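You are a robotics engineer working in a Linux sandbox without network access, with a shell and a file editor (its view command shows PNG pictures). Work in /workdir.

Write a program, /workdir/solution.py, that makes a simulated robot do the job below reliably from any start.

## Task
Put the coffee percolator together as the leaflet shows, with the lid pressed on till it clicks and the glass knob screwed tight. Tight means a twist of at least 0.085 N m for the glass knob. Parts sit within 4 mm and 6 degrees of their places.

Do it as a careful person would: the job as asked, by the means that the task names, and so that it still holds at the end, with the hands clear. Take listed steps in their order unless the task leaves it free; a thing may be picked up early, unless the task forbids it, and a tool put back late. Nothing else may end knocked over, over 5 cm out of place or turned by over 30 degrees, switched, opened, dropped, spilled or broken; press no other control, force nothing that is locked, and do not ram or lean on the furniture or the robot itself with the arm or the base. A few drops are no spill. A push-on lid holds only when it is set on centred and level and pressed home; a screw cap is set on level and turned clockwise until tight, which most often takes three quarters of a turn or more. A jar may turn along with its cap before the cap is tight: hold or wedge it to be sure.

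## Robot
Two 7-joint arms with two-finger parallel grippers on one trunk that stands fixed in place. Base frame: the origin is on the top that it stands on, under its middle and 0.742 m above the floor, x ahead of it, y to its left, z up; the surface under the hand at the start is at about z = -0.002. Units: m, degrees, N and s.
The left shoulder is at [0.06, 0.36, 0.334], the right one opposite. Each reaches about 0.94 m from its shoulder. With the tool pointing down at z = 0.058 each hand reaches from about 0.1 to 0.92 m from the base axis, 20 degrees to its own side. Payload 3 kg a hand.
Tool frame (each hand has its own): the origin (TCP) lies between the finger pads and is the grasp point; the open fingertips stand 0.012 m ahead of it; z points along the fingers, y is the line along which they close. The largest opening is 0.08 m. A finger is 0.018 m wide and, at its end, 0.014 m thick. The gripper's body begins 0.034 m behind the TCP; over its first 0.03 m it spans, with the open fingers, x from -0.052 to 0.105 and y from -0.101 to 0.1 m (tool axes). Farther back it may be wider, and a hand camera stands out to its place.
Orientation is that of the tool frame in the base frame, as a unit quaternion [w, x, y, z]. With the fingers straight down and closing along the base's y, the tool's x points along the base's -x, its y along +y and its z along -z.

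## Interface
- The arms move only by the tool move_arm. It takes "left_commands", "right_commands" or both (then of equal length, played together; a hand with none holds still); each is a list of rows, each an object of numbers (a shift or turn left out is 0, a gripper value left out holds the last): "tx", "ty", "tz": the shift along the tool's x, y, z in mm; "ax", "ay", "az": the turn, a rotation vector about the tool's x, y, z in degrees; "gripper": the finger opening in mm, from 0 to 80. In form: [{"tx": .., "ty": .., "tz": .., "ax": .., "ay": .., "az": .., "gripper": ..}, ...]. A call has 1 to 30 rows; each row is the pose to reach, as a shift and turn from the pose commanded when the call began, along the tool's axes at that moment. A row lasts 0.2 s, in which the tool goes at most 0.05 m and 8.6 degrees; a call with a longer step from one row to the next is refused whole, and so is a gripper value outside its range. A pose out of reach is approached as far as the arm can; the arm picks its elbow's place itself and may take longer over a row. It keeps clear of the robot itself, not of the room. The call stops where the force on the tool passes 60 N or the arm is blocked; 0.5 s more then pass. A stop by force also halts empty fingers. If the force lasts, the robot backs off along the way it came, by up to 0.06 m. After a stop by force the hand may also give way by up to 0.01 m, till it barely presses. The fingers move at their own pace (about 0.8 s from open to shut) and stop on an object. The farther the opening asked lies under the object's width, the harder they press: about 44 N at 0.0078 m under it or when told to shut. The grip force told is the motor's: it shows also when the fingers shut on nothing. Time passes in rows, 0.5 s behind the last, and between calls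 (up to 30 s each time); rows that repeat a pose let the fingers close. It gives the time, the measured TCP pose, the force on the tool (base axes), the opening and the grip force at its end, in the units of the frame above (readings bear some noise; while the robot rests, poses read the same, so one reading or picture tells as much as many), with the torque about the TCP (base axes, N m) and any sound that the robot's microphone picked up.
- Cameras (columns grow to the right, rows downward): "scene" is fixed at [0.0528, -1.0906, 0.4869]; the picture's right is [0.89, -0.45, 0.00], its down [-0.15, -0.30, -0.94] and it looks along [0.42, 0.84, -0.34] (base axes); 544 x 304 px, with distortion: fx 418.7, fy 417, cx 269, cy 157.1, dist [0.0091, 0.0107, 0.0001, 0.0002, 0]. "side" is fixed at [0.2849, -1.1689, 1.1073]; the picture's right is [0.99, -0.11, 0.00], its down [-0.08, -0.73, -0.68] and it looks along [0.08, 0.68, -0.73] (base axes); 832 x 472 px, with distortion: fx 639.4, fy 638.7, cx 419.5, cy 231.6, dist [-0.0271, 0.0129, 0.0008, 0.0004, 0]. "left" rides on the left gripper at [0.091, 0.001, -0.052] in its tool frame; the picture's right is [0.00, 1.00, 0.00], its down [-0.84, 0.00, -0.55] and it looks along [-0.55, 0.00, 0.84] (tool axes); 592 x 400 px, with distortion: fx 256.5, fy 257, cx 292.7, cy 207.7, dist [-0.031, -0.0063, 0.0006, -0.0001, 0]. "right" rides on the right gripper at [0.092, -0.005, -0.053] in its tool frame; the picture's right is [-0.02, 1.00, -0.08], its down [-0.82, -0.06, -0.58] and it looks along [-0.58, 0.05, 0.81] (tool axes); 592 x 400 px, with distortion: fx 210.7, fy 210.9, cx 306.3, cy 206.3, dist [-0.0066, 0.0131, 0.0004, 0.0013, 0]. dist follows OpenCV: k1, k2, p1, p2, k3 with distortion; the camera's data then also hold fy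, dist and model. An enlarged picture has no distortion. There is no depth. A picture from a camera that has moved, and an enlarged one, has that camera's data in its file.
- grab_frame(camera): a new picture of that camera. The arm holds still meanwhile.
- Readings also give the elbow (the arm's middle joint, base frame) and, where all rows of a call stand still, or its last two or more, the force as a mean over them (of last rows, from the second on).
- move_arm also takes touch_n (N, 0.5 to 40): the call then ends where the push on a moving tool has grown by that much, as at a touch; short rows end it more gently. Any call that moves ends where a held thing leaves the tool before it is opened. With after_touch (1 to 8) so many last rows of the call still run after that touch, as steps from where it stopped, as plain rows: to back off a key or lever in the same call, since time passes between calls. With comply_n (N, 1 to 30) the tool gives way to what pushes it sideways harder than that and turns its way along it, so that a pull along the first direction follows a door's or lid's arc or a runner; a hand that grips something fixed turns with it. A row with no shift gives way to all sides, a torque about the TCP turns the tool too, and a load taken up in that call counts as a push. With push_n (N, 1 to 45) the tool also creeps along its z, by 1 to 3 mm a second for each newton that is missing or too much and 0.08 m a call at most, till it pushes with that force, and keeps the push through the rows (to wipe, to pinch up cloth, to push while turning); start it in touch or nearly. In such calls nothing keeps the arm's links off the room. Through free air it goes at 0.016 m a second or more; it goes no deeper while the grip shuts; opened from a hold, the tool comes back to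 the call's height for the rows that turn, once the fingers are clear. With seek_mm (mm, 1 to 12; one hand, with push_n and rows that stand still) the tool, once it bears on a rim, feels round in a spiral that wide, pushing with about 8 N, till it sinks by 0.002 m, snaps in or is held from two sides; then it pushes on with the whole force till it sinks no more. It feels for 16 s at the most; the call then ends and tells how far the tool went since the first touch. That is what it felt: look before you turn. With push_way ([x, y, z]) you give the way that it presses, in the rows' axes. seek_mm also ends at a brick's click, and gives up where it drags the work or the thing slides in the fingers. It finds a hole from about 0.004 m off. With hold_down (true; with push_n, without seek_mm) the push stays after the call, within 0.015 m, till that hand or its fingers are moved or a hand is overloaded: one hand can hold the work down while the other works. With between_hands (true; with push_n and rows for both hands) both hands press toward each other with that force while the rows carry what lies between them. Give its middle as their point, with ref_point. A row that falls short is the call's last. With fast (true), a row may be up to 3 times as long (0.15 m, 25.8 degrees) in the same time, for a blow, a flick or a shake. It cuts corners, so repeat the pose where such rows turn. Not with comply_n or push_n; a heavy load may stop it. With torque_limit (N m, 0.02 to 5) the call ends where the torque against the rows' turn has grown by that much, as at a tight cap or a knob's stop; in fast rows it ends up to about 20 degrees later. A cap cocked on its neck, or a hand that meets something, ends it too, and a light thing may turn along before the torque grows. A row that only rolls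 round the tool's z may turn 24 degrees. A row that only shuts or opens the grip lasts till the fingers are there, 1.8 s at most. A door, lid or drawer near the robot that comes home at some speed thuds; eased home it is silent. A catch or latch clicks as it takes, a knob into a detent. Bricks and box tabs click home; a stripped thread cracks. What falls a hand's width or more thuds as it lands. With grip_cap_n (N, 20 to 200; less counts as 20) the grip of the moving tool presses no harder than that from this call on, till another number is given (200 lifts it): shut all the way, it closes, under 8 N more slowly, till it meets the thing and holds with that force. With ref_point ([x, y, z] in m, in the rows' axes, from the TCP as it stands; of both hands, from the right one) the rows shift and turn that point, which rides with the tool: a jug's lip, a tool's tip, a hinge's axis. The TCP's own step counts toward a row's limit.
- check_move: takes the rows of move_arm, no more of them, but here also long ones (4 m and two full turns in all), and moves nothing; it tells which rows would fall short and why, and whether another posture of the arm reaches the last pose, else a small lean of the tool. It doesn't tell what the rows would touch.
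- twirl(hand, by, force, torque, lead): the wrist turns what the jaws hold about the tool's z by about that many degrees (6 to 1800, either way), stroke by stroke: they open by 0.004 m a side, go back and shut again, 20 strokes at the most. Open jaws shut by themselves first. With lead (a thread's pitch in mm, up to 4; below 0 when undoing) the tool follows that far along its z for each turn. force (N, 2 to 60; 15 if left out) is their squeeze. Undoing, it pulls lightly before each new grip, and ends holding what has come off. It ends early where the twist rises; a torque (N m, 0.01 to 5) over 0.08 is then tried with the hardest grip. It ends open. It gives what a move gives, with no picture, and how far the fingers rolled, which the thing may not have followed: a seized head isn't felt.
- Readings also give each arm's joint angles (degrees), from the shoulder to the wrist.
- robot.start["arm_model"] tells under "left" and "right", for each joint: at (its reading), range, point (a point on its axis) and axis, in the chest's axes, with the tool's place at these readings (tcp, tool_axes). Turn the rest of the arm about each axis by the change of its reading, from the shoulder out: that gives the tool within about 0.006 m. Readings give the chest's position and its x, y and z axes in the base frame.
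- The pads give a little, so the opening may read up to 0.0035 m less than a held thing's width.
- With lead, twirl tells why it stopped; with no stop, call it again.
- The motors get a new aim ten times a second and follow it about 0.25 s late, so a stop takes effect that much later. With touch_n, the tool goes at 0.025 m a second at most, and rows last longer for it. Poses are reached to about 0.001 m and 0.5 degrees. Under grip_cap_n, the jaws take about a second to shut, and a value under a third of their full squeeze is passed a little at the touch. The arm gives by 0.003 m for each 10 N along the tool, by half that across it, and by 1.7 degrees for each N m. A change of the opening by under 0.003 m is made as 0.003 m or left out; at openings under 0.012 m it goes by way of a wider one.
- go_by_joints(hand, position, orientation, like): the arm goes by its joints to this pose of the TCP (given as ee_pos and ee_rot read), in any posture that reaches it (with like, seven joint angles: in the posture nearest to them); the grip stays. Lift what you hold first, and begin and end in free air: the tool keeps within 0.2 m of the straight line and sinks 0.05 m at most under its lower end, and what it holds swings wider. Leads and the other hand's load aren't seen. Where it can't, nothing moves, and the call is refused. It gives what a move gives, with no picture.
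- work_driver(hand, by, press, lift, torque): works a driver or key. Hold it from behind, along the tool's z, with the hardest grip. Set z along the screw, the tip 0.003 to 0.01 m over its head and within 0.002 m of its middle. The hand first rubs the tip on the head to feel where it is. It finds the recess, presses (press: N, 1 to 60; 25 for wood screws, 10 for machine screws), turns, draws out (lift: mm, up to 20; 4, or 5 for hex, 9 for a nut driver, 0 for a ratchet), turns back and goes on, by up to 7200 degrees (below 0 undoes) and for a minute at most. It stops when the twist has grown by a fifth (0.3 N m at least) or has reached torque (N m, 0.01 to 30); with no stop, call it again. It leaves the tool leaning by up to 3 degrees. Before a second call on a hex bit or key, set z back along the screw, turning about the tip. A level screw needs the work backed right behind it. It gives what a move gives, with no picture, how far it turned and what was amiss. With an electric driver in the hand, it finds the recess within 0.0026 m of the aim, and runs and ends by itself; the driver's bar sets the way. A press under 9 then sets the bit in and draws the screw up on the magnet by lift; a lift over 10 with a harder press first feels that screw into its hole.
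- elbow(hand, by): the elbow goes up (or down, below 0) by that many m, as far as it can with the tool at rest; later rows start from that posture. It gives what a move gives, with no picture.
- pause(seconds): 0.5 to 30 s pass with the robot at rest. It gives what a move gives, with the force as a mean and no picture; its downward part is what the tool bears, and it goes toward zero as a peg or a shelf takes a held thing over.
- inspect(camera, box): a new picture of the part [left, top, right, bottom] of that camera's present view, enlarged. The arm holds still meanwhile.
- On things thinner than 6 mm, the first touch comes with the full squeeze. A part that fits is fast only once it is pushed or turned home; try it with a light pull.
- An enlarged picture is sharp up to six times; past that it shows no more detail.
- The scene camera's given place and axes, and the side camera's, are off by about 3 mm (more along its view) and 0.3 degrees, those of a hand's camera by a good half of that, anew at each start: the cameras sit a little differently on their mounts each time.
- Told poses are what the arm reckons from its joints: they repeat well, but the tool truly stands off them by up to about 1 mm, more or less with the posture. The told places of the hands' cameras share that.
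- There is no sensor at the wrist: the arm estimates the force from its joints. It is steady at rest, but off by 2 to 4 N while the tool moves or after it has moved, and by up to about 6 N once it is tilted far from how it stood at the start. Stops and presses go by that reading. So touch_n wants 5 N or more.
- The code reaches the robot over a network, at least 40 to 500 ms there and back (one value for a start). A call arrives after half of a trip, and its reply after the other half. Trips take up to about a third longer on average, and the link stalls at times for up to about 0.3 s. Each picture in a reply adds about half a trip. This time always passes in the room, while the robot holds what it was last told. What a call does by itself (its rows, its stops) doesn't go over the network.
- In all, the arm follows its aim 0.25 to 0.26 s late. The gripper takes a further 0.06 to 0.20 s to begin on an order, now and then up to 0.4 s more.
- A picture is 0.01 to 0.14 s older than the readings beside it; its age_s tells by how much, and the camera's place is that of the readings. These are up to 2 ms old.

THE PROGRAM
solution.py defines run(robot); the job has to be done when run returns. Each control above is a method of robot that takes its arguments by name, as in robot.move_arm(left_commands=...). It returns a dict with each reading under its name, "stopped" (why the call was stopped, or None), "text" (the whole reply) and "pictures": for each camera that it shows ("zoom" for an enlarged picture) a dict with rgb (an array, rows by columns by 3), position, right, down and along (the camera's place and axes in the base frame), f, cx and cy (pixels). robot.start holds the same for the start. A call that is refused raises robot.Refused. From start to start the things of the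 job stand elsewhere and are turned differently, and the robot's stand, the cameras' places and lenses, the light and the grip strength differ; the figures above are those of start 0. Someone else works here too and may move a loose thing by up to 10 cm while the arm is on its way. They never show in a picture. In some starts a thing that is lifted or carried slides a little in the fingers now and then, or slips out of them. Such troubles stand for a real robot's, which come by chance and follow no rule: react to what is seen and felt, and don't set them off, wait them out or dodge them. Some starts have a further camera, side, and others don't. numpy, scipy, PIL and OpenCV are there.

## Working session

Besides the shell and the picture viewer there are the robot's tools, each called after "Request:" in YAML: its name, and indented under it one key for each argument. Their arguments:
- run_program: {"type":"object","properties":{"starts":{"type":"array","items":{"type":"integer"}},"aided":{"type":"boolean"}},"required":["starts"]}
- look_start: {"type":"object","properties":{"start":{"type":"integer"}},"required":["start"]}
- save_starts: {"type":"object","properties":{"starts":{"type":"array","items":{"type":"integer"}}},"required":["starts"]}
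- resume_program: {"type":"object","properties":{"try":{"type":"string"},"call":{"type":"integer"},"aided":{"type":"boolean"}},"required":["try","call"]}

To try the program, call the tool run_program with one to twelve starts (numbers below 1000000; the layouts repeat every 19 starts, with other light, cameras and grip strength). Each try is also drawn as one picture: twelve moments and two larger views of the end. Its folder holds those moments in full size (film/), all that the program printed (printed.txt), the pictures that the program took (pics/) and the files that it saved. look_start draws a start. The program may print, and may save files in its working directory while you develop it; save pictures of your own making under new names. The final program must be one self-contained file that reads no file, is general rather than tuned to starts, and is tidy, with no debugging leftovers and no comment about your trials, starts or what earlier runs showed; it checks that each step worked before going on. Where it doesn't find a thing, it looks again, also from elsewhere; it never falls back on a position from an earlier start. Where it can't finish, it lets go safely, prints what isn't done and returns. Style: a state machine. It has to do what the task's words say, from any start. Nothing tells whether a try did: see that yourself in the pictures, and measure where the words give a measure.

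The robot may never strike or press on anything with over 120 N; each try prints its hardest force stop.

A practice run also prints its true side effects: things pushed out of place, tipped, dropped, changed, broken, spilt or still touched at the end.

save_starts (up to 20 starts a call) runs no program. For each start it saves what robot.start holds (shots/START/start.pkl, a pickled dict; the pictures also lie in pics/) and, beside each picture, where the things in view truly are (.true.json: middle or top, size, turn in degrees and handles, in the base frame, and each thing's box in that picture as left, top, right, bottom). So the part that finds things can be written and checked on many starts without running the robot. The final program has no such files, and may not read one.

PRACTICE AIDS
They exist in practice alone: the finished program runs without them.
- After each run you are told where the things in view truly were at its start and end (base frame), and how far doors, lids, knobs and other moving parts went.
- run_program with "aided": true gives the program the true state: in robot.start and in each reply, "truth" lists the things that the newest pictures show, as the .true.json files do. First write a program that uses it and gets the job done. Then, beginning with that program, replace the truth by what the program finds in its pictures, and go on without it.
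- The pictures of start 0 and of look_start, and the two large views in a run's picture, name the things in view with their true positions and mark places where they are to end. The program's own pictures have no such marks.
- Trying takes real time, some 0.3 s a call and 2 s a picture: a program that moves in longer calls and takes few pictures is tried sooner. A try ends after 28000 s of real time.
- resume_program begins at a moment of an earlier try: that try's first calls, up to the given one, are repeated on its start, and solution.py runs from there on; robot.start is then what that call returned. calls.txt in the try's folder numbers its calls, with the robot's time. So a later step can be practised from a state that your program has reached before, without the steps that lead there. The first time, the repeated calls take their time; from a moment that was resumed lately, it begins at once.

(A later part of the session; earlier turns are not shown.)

```bash
cd /workdir && ls . src dev && wc -l src/* && cat src/00_head* src/10_kin* src/40_motion*
```

```text
.:
__pycache__
build.sh
dev
lf.sh
lg.sh
pics
rs.sh
runs
shots
sm.sh
solution.py
src
st0.txt
start0
summ.py

dev:
M8.pkl
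ba.pkl
ba.py
base0.py
cal.py
col.py
dbg.py
det.py
dims.py
f.py
fing.py
fm.pkl
lib.py
m_cal.py
m_job.py
m_show.py
m_survey.py
mont.py
parts.py
pl.py
pl2.py
sub.py
t.py
t1.py
t2.py
t3.py
x_chk.py
x_drop.py
x_knob.py
x_q.py

src:
00_head.py
10_kin.py
20_shapes.py
30_view.py
35_room.py
40_motion.py
50_eyes.py
60_plan.py
70_job.py
    9 src/00_head.py
  199 src/10_kin.py
  234 src/20_shapes.py
  229 src/30_view.py
  170 src/35_room.py
  375 src/40_motion.py
  155 src/50_eyes.py
  182 src/60_plan.py
  353 src/70_job.py
 1906 total
"""Puts the coffee percolator together."""
from collections import Counter, namedtuple
from contextlib import contextmanager
from functools import cached_property

import cv2
import numpy as np
from scipy.spatial.transform import Rotation

# ---------------------------------------------------------------- geometry

DOWN = np.diag([-1.0, 1.0, -1.0])      # fingers down, closing along the base's y
UP = np.array([0.0, 0.0, 1.0])


def turn(axis, degrees):
    return Rotation.from_euler(axis, degrees, degrees=True).as_matrix()


def unit(v):
    v = np.asarray(v, float)
    return v / np.maximum(np.linalg.norm(v, axis=-1, keepdims=True), 1e-12)


def norm(v):
    return float(np.linalg.norm(v))


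def wrap(degrees):
    return (degrees + 180.0) % 360.0 - 180.0


def bearing(v):
    return float(np.degrees(np.arctan2(v[1], v[0])))


def angle_between(a, b):
    return float(np.degrees(np.arccos(np.clip(unit(a) @ unit(b), -1, 1))))


def swing(a, b):
    """The shortest rotation that takes direction a to direction b."""
    axis = np.cross(unit(a), unit(b))
    if norm(axis) < 1e-9:
        axis = np.cross(a, [0.3, 0.9, 0.1])
    return Rotation.from_rotvec(unit(axis) * angle_between(a, b), degrees=True).as_matrix()


def pose(R=None, p=(0, 0, 0)):
    T = np.eye(4)
    T[:3, 3] = p
    if R is not None:
        T[:3, :3] = R
    return T


def inverse(T):
    return pose(T[:3, :3].T, -T[:3, :3].T @ T[:3, 3])


def apply(T, points):
    return np.asarray(points, float) @ T[:3, :3].T + T[:3, 3]


def shifted(T, by):
    return pose(T[:3, :3], T[:3, 3] + by)


def spun(T, degrees):
    return T @ pose(turn('z', degrees))


def backed_off(T, distance):
    return shifted(T, -distance * T[:3, 2])


def level(v):
    return np.asarray(v) * (1, 1, 0)


def tool_axes(heading, pitch=0.0):
    """Tool orientation; with a positive pitch the fingers point toward the heading."""
    return turn('z', heading) @ turn('y', -pitch) @ DOWN


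def grid(*axes):
    return np.stack(np.meshgrid(*axes, indexing='ij'), -1).reshape(-1, len(axes)).astype(float)


# ---------------------------------------------------------------- arm kinematics
# The left arm is the mirror image of the right one, so one chain serves both.

SHOULDER = np.array([0.06, -0.36, 0.334])
UPPER_ARM, FOREARM, ELBOW_OFFSET, WRIST_OFFSET, TOOL_LENGTH = 0.316, 0.384, 0.0825, 0.088, 0.207
CHAIN = [(0, 0, 0), (0, 0, -90), (0, UPPER_ARM, 90), (ELBOW_OFFSET, 0, 90),
         (-ELBOW_OFFSET, FOREARM, -90), (0, 0, 90), (WRIST_OFFSET, 0, 90)]
JOINT_SIGN = np.array([1, 1, 1, -1, 1, -1, 1])
JOINT_ZERO = np.array([0, 0, 0, 0, 0, 180, 180])
MIRROR = np.diag([1.0, -1.0, 1.0, 1.0])

# Balls (frame, x, y, z, radius) that cover the links; frame 7 is the tool.
LINK_BALLS = np.array(
    [(1, 0, 0, 0.07, 0.06), (1, 0, 0, -0.07, 0.06),
     (1, 0, -0.12, 0, 0.06), (1, 0, -0.17, 0, 0.06), (2, 0, 0, -0.09, 0.06),
     (3, 0, 0, 0.055, 0.058), (3, 0, 0, -0.055, 0.058), (3, 0, 0, 0, 0.058),
     (3, -0.08, 0.06, 0, 0.058), (3, -0.08, 0.11, 0, 0.06), (4, 0, 0, -0.22, 0.06),
     (4, 0, 0.04, -0.17, 0.05), (4, 0, 0.075, -0.12, 0.035), (4, 0, 0.085, -0.07, 0.035),
     (4, 0, 0.07, 0, 0.06), (5, 0, 0, 0, 0.052), (5, 0.045, 0, 0, 0.05),
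     (5, 0.085, -0.01, 0, 0.05), (5, 0.085, 0.04, 0, 0.052), (6, 0, 0, 0.07, 0.047)]
    + [(7, 0, y, -0.118, 0.026) for y in (-0.07, -0.04, 0.04, 0.07)]
    + [(7, 0, y, -0.088, 0.028) for y in np.linspace(-0.078, 0.078, 6)]
    + [(7, 0, y, -0.053, 0.021) for y in np.linspace(-0.085, 0.085, 9)]
    + [(7, 0.088, 0, -0.056, 0.024), (7, 0.055, 0, -0.08, 0.018), (7, -0.036, 0, -0.058, 0.023)])
UPPER_BALLS, WRIST_BALLS = slice(0, 5), slice(13, None)


def balls_along(a, b, radius, count):
    return np.column_stack([np.linspace(a, b, count), np.full(count, radius)])


PEDESTAL_BALLS = np.vstack([balls_along((0.06, -0.36, 0.05), (0.06, -0.36, 0.33), 0.062, 9),
                            balls_along((0.05, -0.36, 0.02), (-0.03, -0.36, 0.02), 0.085, 3)])
TRUNK_BALLS = np.vstack([balls_along((0, 0, 0.015), (0, 0, 0.035), 0.06, 2),
                         balls_along((-0.01, 0, 0.12), (-0.16, 0, 0.83), 0.03, 20),
                         balls_along((-0.18, 0, 0.9), (-0.12, 0, 0.92), 0.1, 2)]
                        + [balls_along((0.056, y, 0.095), (-0.085, y, 0.095), 0.021, 6) for y in (-0.015, 0.015)])


def link_step(i, theta):
    """Transforms of link i for an array of joint angles in radians."""
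    a, d, alpha = CHAIN[i]
    ca, sa = np.cos(np.radians(alpha)), np.sin(np.radians(alpha))
    c, s = np.cos(theta), np.sin(theta)
    T = np.zeros((len(theta), 4, 4))
    T[:, 0, 0], T[:, 0, 1], T[:, 0, 3] = c, -s, a
    T[:, 1, 0], T[:, 1, 1], T[:, 1, 2], T[:, 1, 3] = s * ca, c * ca, -sa, -d * sa
    T[:, 2, 0], T[:, 2, 1], T[:, 2, 2], T[:, 2, 3] = s * sa, c * sa, ca, d * ca
    T[:, 3, 3] = 1
    return T


class Chain:
    """Forward and inverse kinematics of one arm, for many postures at once."""

    def __init__(self, side, ranges):
        self.flip = MIRROR if side == 'left' else np.eye(4)
        self.low, self.high = np.array(ranges, float).T
        self.shoulder = apply(self.flip, SHOULDER)
        self.pedestal = PEDESTAL_BALLS @ self.flip

    def frames(self, joints):
        theta = np.radians(np.atleast_2d(joints) * JOINT_SIGN + JOINT_ZERO)
        T, frames = pose(p=SHOULDER), []
        for i in range(7):
            T = T @ link_step(i, theta[:, i])
            frames.append(T)
        frames.append(T @ pose(p=(0, 0, TOOL_LENGTH)))
        return self.flip @ np.stack(frames, 1) @ self.flip

    def tool(self, joints):
        return self.frames(joints)[0, 7]

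    def balls(self, frames):
        """Centres of the link balls; the links themselves are not mirrored."""
        local = LINK_BALLS[:, 1:4].copy()
        index = LINK_BALLS[:, 0].astype(int)
        local[np.isin(index, (1, 3, 5)), 1] *= self.flip[1, 1]
        F = frames[:, index]
        return np.einsum('nbij,bj->nbi', F[..., :3, :3], local) + F[..., :3, 3]

    def margin(self, joints):
        """How many degrees the nearest joint is from its end."""
        return np.minimum(joints - self.low, self.high - joints).min(-1)

    def postures(self, T, last=None):
        """All postures that reach a tool pose, for given angles of the last joint."""
        if last is None:
            last = np.arange(self.low[6] + 2, self.high[6], 4.0)
        goal = pose(p=-SHOULDER) @ self.flip @ T @ self.flip @ pose(p=(0, 0, -TOOL_LENGTH))
        t7 = np.radians(np.tile(last, 4) + JOINT_ZERO[6])
        wrist_branch = np.repeat([1, 1, -1, -1], len(last))
        shoulder_branch = np.repeat([1, -1, 1, -1], len(last))
        F6 = goal @ np.linalg.inv(link_step(6, t7))
        s6 = -np.einsum('nji,nj->ni', F6[:, :3, :3], F6[:, :3, 3])
        upper, fore = np.hypot(UPPER_ARM, ELBOW_OFFSET), np.hypot(FOREARM, ELBOW_OFFSET)
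        bend = np.arctan2(ELBOW_OFFSET, UPPER_ARM) + np.arctan2(ELBOW_OFFSET, FOREARM)
        with np.errstate(invalid='ignore'):
            t4 = -bend - np.arccos(((s6 ** 2).sum(1) - upper ** 2 - fore ** 2) / (2 * upper * fore))
            across = ELBOW_OFFSET * (1 - np.cos(t4)) - UPPER_ARM * np.sin(t4)
            along = ELBOW_OFFSET * np.sin(t4) - UPPER_ARM * np.cos(t4) - FOREARM
            t6 = np.arctan2(s6[:, 0], s6[:, 1]) + wrist_branch * np.arccos(along / np.hypot(s6[:, 0], s6[:, 1]))
        t5 = np.arctan2(s6[:, 2] * across, (s6[:, 0] * np.cos(t6) - s6[:, 1] * np.sin(t6)) * across)
        lower = (link_step(3, t4) @ link_step(4, t5) @ link_step(5, t6))[:, :3, :3]
        R = F6[:, :3, :3] @ lower.transpose(0, 2, 1)
        t2 = shoulder_branch * np.arccos(np.clip(R[:, 2, 2], -1, 1))
        t1 = np.arctan2(shoulder_branch * R[:, 1, 2], shoulder_branch * R[:, 0, 2])
        t3 = np.arctan2(shoulder_branch * R[:, 2, 1], -shoulder_branch * R[:, 2, 0])
        joints = (np.degrees(np.stack([t1, t2, t3, t4, t5, t6, t7], 1)) - JOINT_ZERO) * JOINT_SIGN
        joints = joints[np.isfinite(joints).all(1)]
        middle = (self.low + self.high) / 2
        joints = middle + wrap(joints - middle)
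        return joints[self.margin(joints) > 0]

    def nearest(self, T, joints):
        """The posture at a tool pose that is most like the one given, or that one if there is none."""
        return min(self.postures(T), key=lambda found: norm(found - joints), default=joints)


# ---------------------------------------------------------------- motion

class Trouble(Exception):
    """A step did not work out; the state machine decides what to do about it."""


class Refusal(Trouble):
    """The robot would not carry out a call."""


def gaps(centres, radii, balls):
    """Smallest gap between each posture's balls (n, b, 3) and a set of fixed balls."""
    if not len(balls):
        return np.full(len(centres), 1.0)
    square = (centres ** 2).sum(-1)[..., None] + (balls[:, :3] ** 2).sum(-1) - 2 * centres @ balls[:, :3].T
    return ((np.sqrt(np.maximum(square, 0)) - balls[:, 3]).min(2) - radii).min(1)


class Hand:
    """One arm with its gripper and camera."""

    REST = np.array([-35.0, -35, 0, 110, 0, 105, -35])
    GIVE = 0.43 * MM                   # how far the arm and the pads give for each newton of push

    def __init__(self, robot, side, room):
        self.robot, self.side, self.room = robot, side, room
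        self.other = None
        start, model = robot.start, robot.start['arm_model'][side]
        self.chain = Chain(side, model['range'])
        self.held = None               # the body in the fingers, in the tool frame
        self.grip = 0.0                # the opening at which they took it
        self.shunned = []              # postures that it failed to reach or to move on from
        self.heard = ''
        self.read(start)
        self.aim = self.T              # the pose last commanded
        self.lens = start['pictures'][side]
        axes = np.array(start['chest axes']).T @ np.array(model['tool_axes']).T
        tool = pose(Rotation.from_matrix(axes).as_matrix(), self.T[:3, 3])
        self.told_mount = inverse(tool) @ camera_pose(self.lens)
        self.mount, self.calibrated = self.told_mount, False

    def read(self, reply):
        if self.side + '_ee_pos' not in reply:
            return
        w, x, y, z = reply[self.side + '_ee_rot']
        self.T = pose(Rotation.from_quat([x, y, z, w]).as_matrix(), reply[self.side + '_ee_pos'])
        self.joints = np.array(reply[self.side + '_joint angles'], float)
        self.balls = self.balls_at(self.joints)
        self.opening = reply[self.side + '_opening']
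        self.squeezing = reply[self.side + '_gripper_force'] > 4
        self.force = np.array(reply[self.side + '_ft_force'], float)
        self.torque = np.array(reply[self.side + '_wrist_torque'], float)

    def call(self, control, **arguments):
        try:
            reply = getattr(self.robot, control)(**arguments)
        except self.robot.Refused as refusal:
            raise Refusal('%s was refused for the %s arm: %s' % (control, self.side, refusal))
        self.read(reply)
        self.other.read(reply)
        self.heard += ' '.join(text for text in reply['text'].splitlines() if text.startswith('heard'))
        if self.held and (self.opening < self.grip - 3 * MM or 'left the tool' in (reply['stopped'] or '')):
            self.held, self.aim = None, self.T
            raise Trouble('it slipped out of the fingers')
        return reply

    def settle(self, seconds=0.6):
        self.call('pause', seconds=seconds)

    def play(self, rows, **options):
        """Plays rows of move_arm; tells why they were stopped, if they were."""
        return self.call('move_arm', **{self.side + '_commands': rows}, **options)['stopped']

    def load(self):
        """Balls on the corners of what it holds, in the tool frame."""
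        corners = self.held.corners() if self.held else np.zeros((0, 3))
        corners = corners[::1 + len(corners) // 45]
        return np.column_stack([corners, np.full(len(corners), 0.004)])

    # -- clearance and paths

    def balls_at(self, joints):
        return np.column_stack([self.chain.balls(self.chain.frames(joints))[0], LINK_BALLS[:, 4]])

    @cached_property
    def resting_balls(self):
        return self.balls_at(self.REST)

    def clearance(self, joints, opening=None, touching=(), alone=False):
        """Smallest gap to the room and to the robot itself, for each posture.

        The fingers and their load may touch the things named, and then the table too.
        Alone means that the other arm will have gone to rest.
        """
        frames = self.chain.frames(joints)
        half = (self.opening if opening is None else opening) / 2
        fingers = np.array([(0, way * (half + y), z, r) for way in (-1, 1)
                            for y, z, r in ((0.007, 0.003, 0.01), (0.016, -0.02, 0.013))])
        riding = np.vstack([fingers, self.load()])
        links, tool = self.chain.balls(frames), frames[:, 7]
        centres = np.concatenate([links, riding[:, :3] @ tool[:, :3, :3].transpose(0, 2, 1) + tool[:, None, :3, 3]], 1)
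        radii = np.concatenate([LINK_BALLS[:, 4], riding[:, 3]])
        wrist = centres[:, WRIST_BALLS]
        folded = np.linalg.norm(wrist[:, :, None] - links[:, None, UPPER_BALLS], axis=-1) - radii[UPPER_BALLS]
        moving, carried = slice(UPPER_BALLS.stop, len(LINK_BALLS)), slice(len(LINK_BALLS), None)
        other = self.other.resting_balls if alone else self.other.balls
        return np.min([gaps(centres, radii, np.vstack([other, self.other.chain.pedestal, TRUNK_BALLS])),
                       gaps(wrist, radii[WRIST_BALLS], self.chain.pedestal),
                       (folded.min(2) - radii[WRIST_BALLS]).min(1),
                       (self.room.distance(centres[:, moving]) - radii[moving]).min(1),
                       (self.room.distance(centres[:, carried], touching) - radii[carried]).min(1)], axis=0)

    def awkwardness(self, joints):
        """Low for postures with the elbow up and every joint well inside its range."""
        room = np.minimum(joints - self.chain.low, self.chain.high - joints)
        stretch = np.maximum(0, 60 - joints[:, 3]) / 25
        failed = sum(4.0 * (np.linalg.norm(joints - bad, axis=1) < 30) for bad in self.shunned)
        return ((np.maximum(0, 20 - room) / 12) ** 2).sum(1) + stretch ** 2 + failed \
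            + (joints[:, 2] / 80) ** 2 + (joints[:, 4] / 120) ** 2 + (joints[:, 0] / 150) ** 2

    def best_posture(self, poses, gap=0.02, alone=True, **shape):
        """(cost, joints) of the best posture at the first pose from which the tool can go on to the others.

        The cost is infinite where there is none.
        """
        track, cost = [], 0.0
        for T in poses:
            joints = self.chain.postures(T)
            joints = joints[self.chain.margin(joints) > 3]
            if not len(joints):
                return np.inf, None
            if track:
                change = np.linalg.norm(track[-1][:, None] - joints, axis=-1)
                joints, change = joints[change.argmin(1)], change.min(1)
                cost = cost + np.where(change < 70, (change / 50) ** 2, np.inf)
            cost = cost + self.awkwardness(joints) / len(poses)
            track.append(joints)
        order = np.argsort(cost)[:np.isfinite(cost).sum()]
        for batch in (order[:2], order[2:24:2]):
            if len(batch):
                clear = self.clearance(np.vstack([joints[batch] for joints in track]), alone=alone, **shape)
                clear = clear.reshape(len(poses), -1).min(0)
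                total = np.where(clear >= gap, cost[batch] + 60 * np.maximum(0, gap + 0.025 - clear), np.inf)
                if np.isfinite(total.min()):
                    return total.min(), track[0][batch[total.argmin()]]
        return np.inf, None

    def way_is_clear(self, a, b, gap=0.03):
        """True if the straight way in joint space keeps its distance, or gains it from a tight end."""
        count = int(np.abs(b - a).max() / 2.5) + 3
        way = np.linspace(a, b, count)
        clear = self.clearance(way)
        run = np.linspace(0, np.abs(b - a).max(), count) * 0.0005
        need = np.minimum(gap, np.minimum(clear[0] + run, clear[-1] + run[::-1]) - 0.004)
        return bool((clear >= need).all())

    def raised(self, joints, height):
        T = self.chain.tool(joints)
        return self.chain.nearest(shifted(T, UP * max(height - T[2, 3], 0.03)), joints)

    def find_way(self, goal):
        """Postures that lead to the goal: straight, over the top, or by two trees that grow together."""
        if self.way_is_clear(self.joints, goal):
            return [goal]
        for height in (0.0, 0.22, 0.26, 0.3, 0.35, 0.42):
            way = [self.joints, self.raised(self.joints, height), self.raised(goal, height), goal]
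            if all(self.way_is_clear(a, b) for a, b in zip(way, way[1:])):
                return self.shorten(way)
        random = np.random.default_rng(0)
        trees = [[(self.joints, None)], [(goal, None)]]
        for attempt in range(500):
            grown, facing = trees[attempt % 2], trees[1 - attempt % 2]
            share = random.dirichlet([1, 1, 0.6])
            via = share @ np.array([self.joints, goal, self.REST]) + random.normal(0, min(8 + attempt / 4, 45), 7)
            via = np.clip(via, self.chain.low + 8, self.chain.high - 8)
            via[3] = max(via[3], 45)
            if self.clearance(via)[0] < 0.035:
                continue
            ends = [min(tree, key=lambda node: norm(node[0] - via)) for tree in (grown, facing)]
            if not self.way_is_clear(ends[0][0], via):
                continue
            grown.append((via, ends[0]))
            if self.way_is_clear(via, ends[1][0]):
                halves = [[], []]
                for half, node in zip(halves, ends):
                    while node:
                        half.append(node[0])
                        node = node[1]
                way = halves[0][::-1] + [via] + halves[1]
                return self.shorten(way[::-1] if attempt % 2 else way)
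        raise Trouble('no clear way for the %s arm' % self.side)

    def shorten(self, way):
        kept, at = [], 0
        while at < len(way) - 1:
            at = next((i for i in range(len(way) - 1, at + 1, -1) if self.way_is_clear(way[at], way[i])), at + 1)
            kept.append(way[at])
        return kept

    def legs(self, a, b):
        """Cuts a way in joint space into legs along which the tool goes nearly straight."""
        tool = self.chain.frames(np.linspace(a, b, 15))[:, 7, :3, 3]
        off = np.linalg.norm(tool - np.linspace(tool[0], tool[-1], 15), axis=1).max()
        if off < 0.15 and tool[:, 2].min() > min(tool[0, 2], tool[-1, 2]) - 0.035:
            return [b]
        return self.legs(a, (a + b) / 2) + self.legs((a + b) / 2, b)

    def go(self, joints):
        """One leg of a way: by the joints, or else by the tool's poses along it."""
        way = self.chain.frames(np.linspace(self.joints, joints, 2 + int(norm(joints - self.joints) / 40)))[1:, 7]
        x, y, z, w = Rotation.from_matrix(way[-1, :3, :3]).as_quat().tolist()
        try:
            stopped = self.call('go_by_joints', hand=self.side, position=way[-1, :3, 3].tolist(),
                                orientation=[w, x, y, z], like=joints.tolist())['stopped']
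        except Refusal:
            for T in way:
                self.move(T)
            return
        self.aim = self.T if stopped else way[-1]
        if stopped:
            raise Trouble('the %s arm was stopped: %s' % (self.side, stopped))

    def travel(self, goal):
        """Goes to a posture along a clear way."""
        if np.abs(goal - self.joints).max() < 0.3:
            return
        self.shunned.append(goal)
        for via in self.find_way(goal):
            for joints in self.legs(self.joints, via):
                self.go(joints)
        self.shunned.pop()

    def rest(self):
        if np.abs(self.REST - self.joints).max() > 10:
            self.travel(self.REST)

    # -- straight moves

    def rows_to(self, goal, shares):
        step = inverse(self.aim) @ goal
        whole = np.r_[step[:3, 3] / MM, Rotation.from_matrix(step[:3, :3]).as_rotvec(degrees=True)]
        return [dict(zip(('tx', 'ty', 'tz', 'ax', 'ay', 'az'), (whole * share).tolist())) for share in shares]

    def may_reach(self, T):
        """False if the robot's guard against touching itself keeps the tool from a pose."""
        if MOUNTS.distance([T[:3, 3]])[0] > NEAR_MOUNTS:
            return True
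        return 'no clear posture' not in self.call('check_move', **{self.side + '_commands': self.rows_to(T, [1])})['text']

    def follow(self, goal, shares, **options):
        """Goes straight to a pose, with a row at each of some shares of the way; tells why it was stopped."""
        way = unit(goal[:3, 3] - self.aim[:3, 3])
        stopped = self.play(self.rows_to(goal, shares), **options)
        self.aim = shifted(goal, way * (way @ (self.T - goal)[:3, 3])) if stopped else goal
        if not self.is_at(self.aim, 1.6 * MM) and (stopped or 'touch_n' not in options):
            self.aim = self.T
        return stopped

    def is_at(self, T, within=3 * MM):
        return np.abs(apply(self.T - T, 0.05 * np.eye(3))).max() < within

    def move(self, goal, speed=0.12, **options):
        """A straight move through free air, which has to arrive."""
        for _ in range(2):
            step = inverse(self.aim) @ goal
            rows = max(norm(step[:3, 3]) / (0.2 * speed), np.degrees(Rotation.from_matrix(step[:3, :3]).magnitude()) / 8)
            stopped = self.follow(goal, np.linspace(0, 1, min(int(rows) + 2, 31))[1:], **options)
            if self.is_at(goal):
                return
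            if stopped and 'touch_n' not in options:
                break
        self.shunned.append(self.joints)
        raise Trouble('the %s hand did not arrive: %s' % (self.side, stopped or 'out of reach'))

    def feel_to(self, goal):
        """A slow move that fails at a touch."""
        self.move(goal, 0.025, touch_n=9)

    def lower(self, goal, snags):
        """Goes down to a pose or to a touch, slowly where the tool is at one of some heights."""
        for _ in range(4):
            top, bottom = self.aim[2, 3], goal[2, 3]
            slow = [z + MM * np.arange(-3.0, 5.0, 1.5) for z in snags]
            heights = np.sort(np.r_[np.arange(bottom, top, 0.04), np.ravel(slow)])[::-1]
            heights = heights[(heights >= bottom) & (heights < top - 0.5 * MM)]
            if not len(heights) or not self.follow(goal, (top - heights) / (top - bottom), touch_n=6):
                return
            if top - self.T[2, 3] < 1 * MM:
                return

    def push(self, force, rolls, **options):
        """Presses down for a row at each of some rolls about the tool's z; tells why it was stopped."""
        stopped = self.play([{'az': float(roll)} for roll in rolls], push_n=force,
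                            push_way=(-UP @ self.aim[:3, :3]).tolist(), **options)
        sunk = self.T[2, 3] - self.GIVE * force - self.aim[2, 3]
        self.aim = self.T if stopped else shifted(spun(self.aim, rolls[-1]), sunk * UP)
        return stopped

    def roll_room(self, way):
        """How many degrees the tool can roll about its z over the pot, clockwise (1) or back (-1)."""
        angles = np.arange(0, 151, 5)
        joints = self.joints + np.outer(way * self.chain.flip[1, 1] * angles, np.arange(7) == 6)
        clear = self.clearance(joints, touching=('pot', *PARTS))
        free = (joints[:, 6] > self.chain.low[6] + 12) & (joints[:, 6] < self.chain.high[6] - 12)
        free = (free | (angles < 20) & free[4]) & (clear > min(clear[0], 0.008) - 0.002)
        return int(angles[max(np.cumprod(free).sum() - 1, 0)])

    def set_fingers(self, opening, **options):
        self.play([{'gripper': float(np.clip(opening / MM, 0, 80))}], **options)

    def release(self):
        """Opens the fingers a little, and takes back what is left of a push."""
        self.held = None
        if self.squeezing:
            self.set_fingers(self.opening + 0.012)
        if self.T[2, 3] - self.aim[2, 3] > 1.5 * MM:
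            self.move(shifted(self.aim, (self.T - self.aim)[2, 3] * UP))
            self.aim = self.T

    # -- camera

    def view_from(self, tool):
        """The geometry of the camera's plain view with the tool at a pose."""
        return View(self.lens, self, tool)

    def look_at(self, points, border=6):
        """An enlarged picture that takes in these points, as far as the camera sees them."""
        plain = self.view_from(self.T)
        pixels = plain.project(points)
        size = np.array([plain.width, plain.height], float)
        low, high = np.clip(pixels.min(0) - border, 0, size), np.clip(pixels.max(0) + border, 0, size)
        span = size * np.clip(((high - low) / size).max(), 1 / 6, 1)
        corner = np.clip((low + high - span) / 2, 0, size - span)
        box = [int(round(v)) for v in (*corner, *(corner + span))]
        picture = self.robot.inspect(camera=self.side, box=box)['pictures']['zoom']
        return View(picture, self, camera_pose(picture) @ inverse(self.told_mount))

    def picture_of(self, body, border=8):
        view = self.look_at(body.corners(), border)
        if body.shape is SHAPES['spring']:
            view.fill_coil(body.middle())
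        return view

    def viewing_pose(self, camera, target, heading):
        """The tool pose that puts the camera at a place, looking at a target."""
        along = unit(np.subtract(target, camera))
        down = unit(np.cross(along, turn('z', heading)[:, 1]))
        return pose(np.column_stack([np.cross(down, along), down, along]), camera) @ inverse(self.mount)

    def look_from(self, cameras, target, headings=range(-180, 180, 30)):
        """Takes the camera to the most comfortable of some places, with the other arm out of the way."""
        self.other.rest()
        found = [self.best_posture([self.viewing_pose(camera, target, heading)], 0.03)
                 for camera in cameras for heading in headings]
        found = [(-cost - np.abs(joints - self.joints).max() / 90, joints) for cost, joints in found if cost < np.inf]
        for joints in best_few(found, 4):
            try:
                self.travel(joints)
                return self.settle()
            except Trouble as trouble:
                print(trouble)
        raise Trouble('the %s camera cannot be brought there' % self.side)

    def calibrate(self):
        """Corrects the camera's place on its bracket by where it sees the open fingers."""
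        view = self.look_at(apply(self.T, grid([-0.01, 0.01], [-0.058, 0.058], [-0.008, 0.014])))
        along = view.T[:3, 2]
        guesses = [match(view, view.gripper.moved(depth * MM * along), 7 * MM, 0.4 * MM, normal=along)
                   for depth in range(-10, 11)]
        agreeing, seen = best(fit([view], guess, (3, 3, 5, 0, 0, 0.03, 0), view.gripper, about=view.T)
                              for guess in best_few(guesses, 4))
        if agreeing > 0.72:
            self.mount, self.calibrated = inverse(seen.T) @ view.T, True
```

```bash
cd /workdir && cat src/70_job*
```

```text
# ---------------------------------------------------------------- the job

TRIES = 12                             # troubles with one part before the job is given up
TIGHT = 0.14                           # N m; the twist asked for, with a margin for the reading's noise
NUDGES = np.vstack([np.zeros(3), circle(1.2, 0, 4)[:, :3], circle(2.4, 0, 6)[:, :3]])


class Job:
    """The state machine. Each state is a method that returns the next one, or raises a Trouble."""

    def __init__(self, robot):
        self.room = Room()
        self.hands = [Hand(robot, side, self.room) for side in ('left', 'right')]
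        self.hands[0].other, self.hands[1].other = self.hands[::-1]
        self.eyes = Eyes(self.room, self.hands)
        self.planner = Planner(self.room, self.hands)
        self.troubles = Counter()
        self.gauged = False
        self.fastened = Counter()      # how often the lid has clicked and the knob has been felt to be tight
        self.ruled_out = []            # places at which the part that is due turned out not to be
        self.hand = self.hands[0]      # the hand at work
        self.pick = None               # what it takes, and how
        self.taken = None              # that thing as it lay
        self.goal = None               # that thing where it is to go

    @property
    def due(self):
        """The part whose turn it is."""
        return next((name for name in PARTS if name not in self.room.seated), None)

    def run(self):
        state = self.begin
        while state:
            try:
                state = state()
            except Trouble as trouble:
                print('%s: %s' % (self.due, trouble))
                state = self.retry(self.recover)

    def retry(self, state):
        self.troubles[self.due] += 1
        return state if self.troubles[self.due] <= TRIES else self.finish

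    # -- looking around

    def begin(self):
        for hand in self.hands:
            hand.move(shifted(hand.T, UP * max(0.38 - hand.T[2, 3], 0)))
        return self.survey

    def survey(self):
        """Looks over the whole table for the pot and the loose things."""
        room = self.room
        for hand in self.hands:
            hand.set_fingers(0.08)
        views = self.eyes.survey()
        loose = [name for name in ('lid', 'basket', 'spreader', 'stem', 'knob', 'block', 'handle', 'spring')
                 if name not in room.seated]
        room.things = {name: body for name, body in room.things.items() if name not in loose}
        room.unseen_height = 0.16
        score, pot = room.search('pot', views, room.standing('pot'))
        if score < 0.3:
            raise Trouble('the pot is not to be seen')
        room.put('pot', pot)
        if self.gauged:
            self.eyes.revisit_pot()
        else:
            self.eyes.gauge()
        self.gauged = True
        for name in loose:
            stances = room.standing(name) + room.lying(name) * bool(self.troubles[name])
            score, body = room.search(name, views, stances, avoid=self.ruled_out * (name == self.due))
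            if score > 0.3:
                room.put(name, body)
        room.unseen_height = 0.0
        return self.examine if self.troubles[self.due] else self.approach

    def examine(self):
        """Looks closely at the pot and at the place where the part that is due was last seen."""
        room, name = self.room, self.due
        try:
            self.eyes.revisit_pot()
        except Trouble as trouble:
            print(trouble)
            return self.retry(self.survey)
        spot = room.things.get(name, room.pot).middle()
        body = self.eyes.locate(name, spot)
        if not body:
            print('%s: it is not to be seen there' % name)
            self.ruled_out = self.ruled_out[-1:] + [spot]
            return self.retry(self.survey)
        room.put(name, body)
        done = room.sits(name, body) and self.fastened[name] >= {'lid': 1, 'knob': 2}.get(name, 0)
        return self.accept if done else self.approach

    def recover(self):
        """Gets the hand free and clear after a trouble."""
        hand = self.hand
        if not self.gauged:
            return self.survey
        if hand.held:
            self.raise_held()
            return self.set_down
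        if self.taken:
            self.room.put(self.pick.name, self.taken.moved(level(hand.T[:3, 3] - self.taken.middle())))
            self.taken = None
        hand.release()
        self.withdraw()
        hand.set_fingers(0.08)
        return self.examine if self.troubles[self.due] % 3 else self.survey

    # -- taking a thing

    def approach(self):
        name, planner = self.due, self.planner
        if name not in self.room.things:
            print('%s: it is not to be seen' % name)
            return self.retry(self.survey)
        if MOUNTS.distance(self.room.things[name].corners()).min() < NEAR_MOUNTS:
            for hand in self.hands:
                hand.rest()
                hand.set_fingers(wide_opening(PARTS[name].width * MM))
        self.pick = planner.direct(name) or planner.by_the_table(name) or planner.making_room(name)
        if not self.pick:
            raise Trouble('there is no way to take it')
        self.hand = self.pick.hand
        self.hand.other.rest()
        self.hand.set_fingers(wide_opening(self.pick.grasp.width))
        self.hand.travel(self.pick.joints)
        self.hand.settle()
        return self.shift_pot if self.pick.name == 'pot' else self.take

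    def take(self):
        """Looks at the part from over it and again from between the open fingers, and grips it."""
        hand, room, name, grasp = self.hand, self.room, self.pick.name, self.pick.grasp
        body, others = room.things[name], room.others(name)
        play = (2, 2, 1, 0, 0, 3, body.shape.slack)
        views = [hand.picture_of(body, 14)]
        score, body = match(views[0], body, 0.012, 0.6 * MM, others)
        agreeing, body = fit(views, body, play, others=others)
        if score < 0.2 or agreeing < 0.5:
            raise Trouble('the %s is not where it was' % name)
        hand.move(backed_off(body.T @ grasp.T, 0.035), 0.08)
        hand.feel_to(backed_off(body.T @ grasp.T, 2 * MM))
        views.append(hand.picture_of(body, 14))
        ray = unit(body.middle() - views[0].eye)
        agreeing, body = best(fit(views, body.moved(depth * MM * ray), play, others=others) for depth in (0, -3, 3))
        if agreeing < 0.55:
            raise Trouble('the %s is not between the fingers' % name)
        room.put(name, body)
        hand.feel_to(body.T @ grasp.T)
        hand.set_fingers(0, grip_cap_n=30)
        if abs(hand.opening + 1 * MM - grasp.width) > 3 * MM:
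            raise Trouble('the fingers did not close on the %s' % name)
        held = body.carried(inverse(hand.T))
        hand.held, hand.grip = held.moved((0, -apply(held.T, grasp.T[:3, 3])[1], 0)), hand.opening
        self.taken = room.things.pop(name)
        if name == self.due and name in ('lid', 'knob') and room.sits(name, body, (THREAD - 2) * (name == 'knob')):
            return self.press if name == 'lid' else self.screw
        hand.move(shifted(hand.aim, self.pick.shift), 0.08)
        return self.carry

    def carry(self):
        hand, name = self.hand, self.pick.name
        placings = self.planner.placings(hand, name, self.pick.grasp) if name == self.due else []
        placing = cheapest((cost + effort(hand.joints, joints), joints) for cost, joints in placings)
        if not placing:
            return self.retry(self.set_down)
        hand.travel(placing[1])
        hand.settle()
        return self.insert

    def set_down(self):
        """Stands the held part on a free spot, or else lays it back where it was."""
        hand, name = self.hand, self.pick.name
        _, joints, self.goal = self.planner.set_down(hand, name, self.pick.grasp) or (0, self.pick.joints, self.taken)
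        hand.travel(joints)
        hand.settle()
        try:
            self.eyes.see_held(hand)
        except Trouble as trouble:
            print('%s: %s' % (name, trouble))
        end = self.tool_for(self.goal)
        hand.move(shifted(end, 0.025 * UP), 0.08)
        hand.lower(shifted(end, -4 * MM * UP), [end[2, 3]])
        self.let_go()
        return self.examine

    def shift_pot(self):
        """Draws the pot a little way off the part that lies too near it."""
        hand = self.hand
        self.eyes.see_pot(hand)
        T = self.room.pot.T @ self.pick.grasp.T
        hand.move(backed_off(T, 0.035), 0.08)
        hand.feel_to(T)
        hand.set_fingers(0, grip_cap_n=30)
        hand.move(shifted(T, self.pick.shift), 0.025, touch_n=20)
        hand.release()
        self.room.put('pot', self.room.pot.moved(self.pick.shift))
        self.withdraw()
        return self.retry(self.examine)

    # -- putting a part on

    def insert(self):
        """Lowers the part onto its guide; where it is held up, tries again a little to the side."""
        hand, name, part = self.hand, self.due, PARTS[self.due]
        self.eyes.see_held(hand)
        self.goal = self.eyes.see_seat(hand, name)
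        end = self.planner.release_height(name, self.pick.grasp) + THREAD * (name == 'knob')
        hand.move(self.tool_at(part.clear + 10), 0.1)
        hand.move(self.tool_at(part.clear - 6), 0.08)
        hand.heard = ''
        for nudge in NUDGES:
            snags = [self.tool_at(height)[2, 3] for height in (part.entry, end)]
            hand.lower(shifted(self.tool_at(end - 3), nudge), snags[:1 + (part.entry - end > 6)])
            if self.height() < end + min(4, 0.65 * (part.entry - end)):
                return {'lid': self.press, 'knob': self.screw}.get(name, self.verify)
            hand.move(shifted(hand.aim, 6 * MM * UP), 0.04)
            self.eyes.see_held(hand)
        raise Trouble('it does not go in')

    def press(self):
        """Presses on the lid, harder each time, until it clicks."""
        hand = self.hand
        for force in (20, 33, 45, 45):
            if not self.clicked():
                hand.push(force, [0] * 10)
        if not self.clicked():
            hand.follow(shifted(hand.aim, -3 * MM * UP), [0.3, 0.6, 1, 1], touch_n=12)
        self.track_pot()
        if not self.clicked():
            self.let_go()
            raise Trouble('it did not click')
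        self.fastened['lid'] += 1
        return self.verify

    def screw(self):
        """Turns the knob stroke by stroke until the last three twists show it to be tight."""
        if angle_between(self.hand.T[:3, 2], -UP) > 4:
            self.let_go()
            return self.retry(self.examine)
        self.track_pot()
        self.taken = None
        force, turned, twists = 12.0, 0.0, [0.0]
        while sum(twists[-3:]) < 3 * TIGHT:
            if turned > 2 * THREAD_TURN or force > 32:
                raise Trouble('it does not get tight')
            firm = twists[-1] > TIGHT / 2
            force = max(force + 3 * firm, 12 + turned / 100)
            rolled, twist = self.stroke(10 if firm else max(THREAD_TURN - 50 - turned, 30), force)
            turned += rolled
            twists.append(twist)
        self.fastened['knob'] += 1
        return self.verify

    def verify(self):
        self.let_go()
        if self.due == 'knob':
            before = self.room.pot.T[:3, 0]
            self.eyes.revisit_pot()
            if angle_between(before, self.room.pot.T[:3, 0]) < 3:
                raise Trouble('it has not taken the pot along, so it may be short of its stop')
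        if not self.eyes.see_seated(self.hand, self.due):
            raise Trouble('it does not seem to sit in its place')
        return self.accept

    def accept(self):
        self.room.seated.append(self.due)
        self.room.put('pot', self.room.pot)
        self.ruled_out = []
        for hand in self.hands:
            hand.shunned = []
        return self.approach if self.due else self.finish

    def finish(self):
        """Puts down whatever is still held, takes the hands away and tells how far the job got."""
        for step in [self.raise_held, self.set_down] * bool(self.hand.held) + [self.hand.rest, self.hand.other.rest]:
            try:
                step()
            except Trouble as trouble:
                print(trouble)
        left = [name for name in PARTS if name not in self.room.seated]
        print('Not done: %s not put on.' % ', '.join(left) if left else 'The percolator is put together.')

    # -- steps that the states share

    def tool_for(self, body):
        """The tool pose that brings the held part to a pose; a round part keeps its present spin."""
        T = body.T
        if self.pick.name in ROUND and T[2, 2] > 0.99:
            now = (self.hand.aim @ self.hand.held.T)[:3, :3]
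            T = pose(swing(now[:, 2], UP) @ now, T[:3, 3])
        return T @ inverse(self.hand.held.T)

    def tool_at(self, height):
        """The tool pose that holds the part over its seat, with its foot so many mm high in the pot."""
        return self.tool_for(self.goal.moved(UP * (height - PARTS[self.due].seat) * MM * self.room.size))

    def height(self):
        return self.room.pot.local((self.hand.T @ self.hand.held.T)[:3, 3])[2] / MM

    def stroke(self, angle, force):
        """Grips the knob anew, clear of the lid's collar, and turns it while pressing the pot onto the table.

        Gives how far the hand rolled and the twist, which is the torque that goes when the fingers open.
        """
        hand = self.hand
        over_collar = (self.room.things['lid'].corners()[:, 2].max() + FINGERTIP + 5.5 * MM) * UP
        grip = pose(swing(hand.T[:3, 2], -UP) @ hand.T[:3, :3], level(hand.T[:3, 3]) + over_collar)
        hand.release()
        hand.move(spun(grip, -min(hand.roll_room(-1), max(angle + 20 - hand.roll_room(1), 0))))
        hand.set_fingers(0, grip_cap_n=200)
        angle, before = min(angle, hand.roll_room(1) - 10), hand.joints[6]
        if angle < 10 or abs(hand.opening - hand.grip) > 3 * MM:
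            raise Trouble('the hand cannot turn it')
        hand.push(force, [0] * 4)
        if angle < 15 or hand.push(force, np.arange(5, angle + 1, 5), torque_limit=0.18):
            hand.push(force, [0, 0, 0, 2, 4, 6, 8])
        self.track_pot()
        rolled, torque = abs(hand.joints[6] - before), hand.torque[2]
        hand.set_fingers(hand.opening + 8 * MM)
        return rolled, torque - hand.torque[2]

    def track_pot(self):
        """The pot creeps along with the hand that presses on it."""
        room = self.room
        room.put('pot', room.pot.moved(level((self.hand.T - room.pot.T)[:3, 3])))
        room.put(self.due, room.seat(self.due))

    def clicked(self):
        return 'snap' in self.hand.heard or 'click' in self.hand.heard

    def raise_held(self):
        name, hand = self.pick.name, self.hand
        with self.room.supposing(name, hand.held.carried(hand.T)):
            shift = self.planner.lift(name)
        hand.move(shifted(hand.aim, shift), 0.05)

    def withdraw(self):
        """Draws the open hand back along its fingers, as far as there is room."""
        self.hand.follow(backed_off(self.hand.aim, HOVER), [0.15, 0.4, 0.7, 1])

    def let_go(self):
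        if self.hand.held:
            self.room.put(self.pick.name, self.hand.held.carried(self.hand.T))
        self.taken = None
        self.hand.release()
        self.withdraw()


def run(robot):
    Job(robot).run()
```

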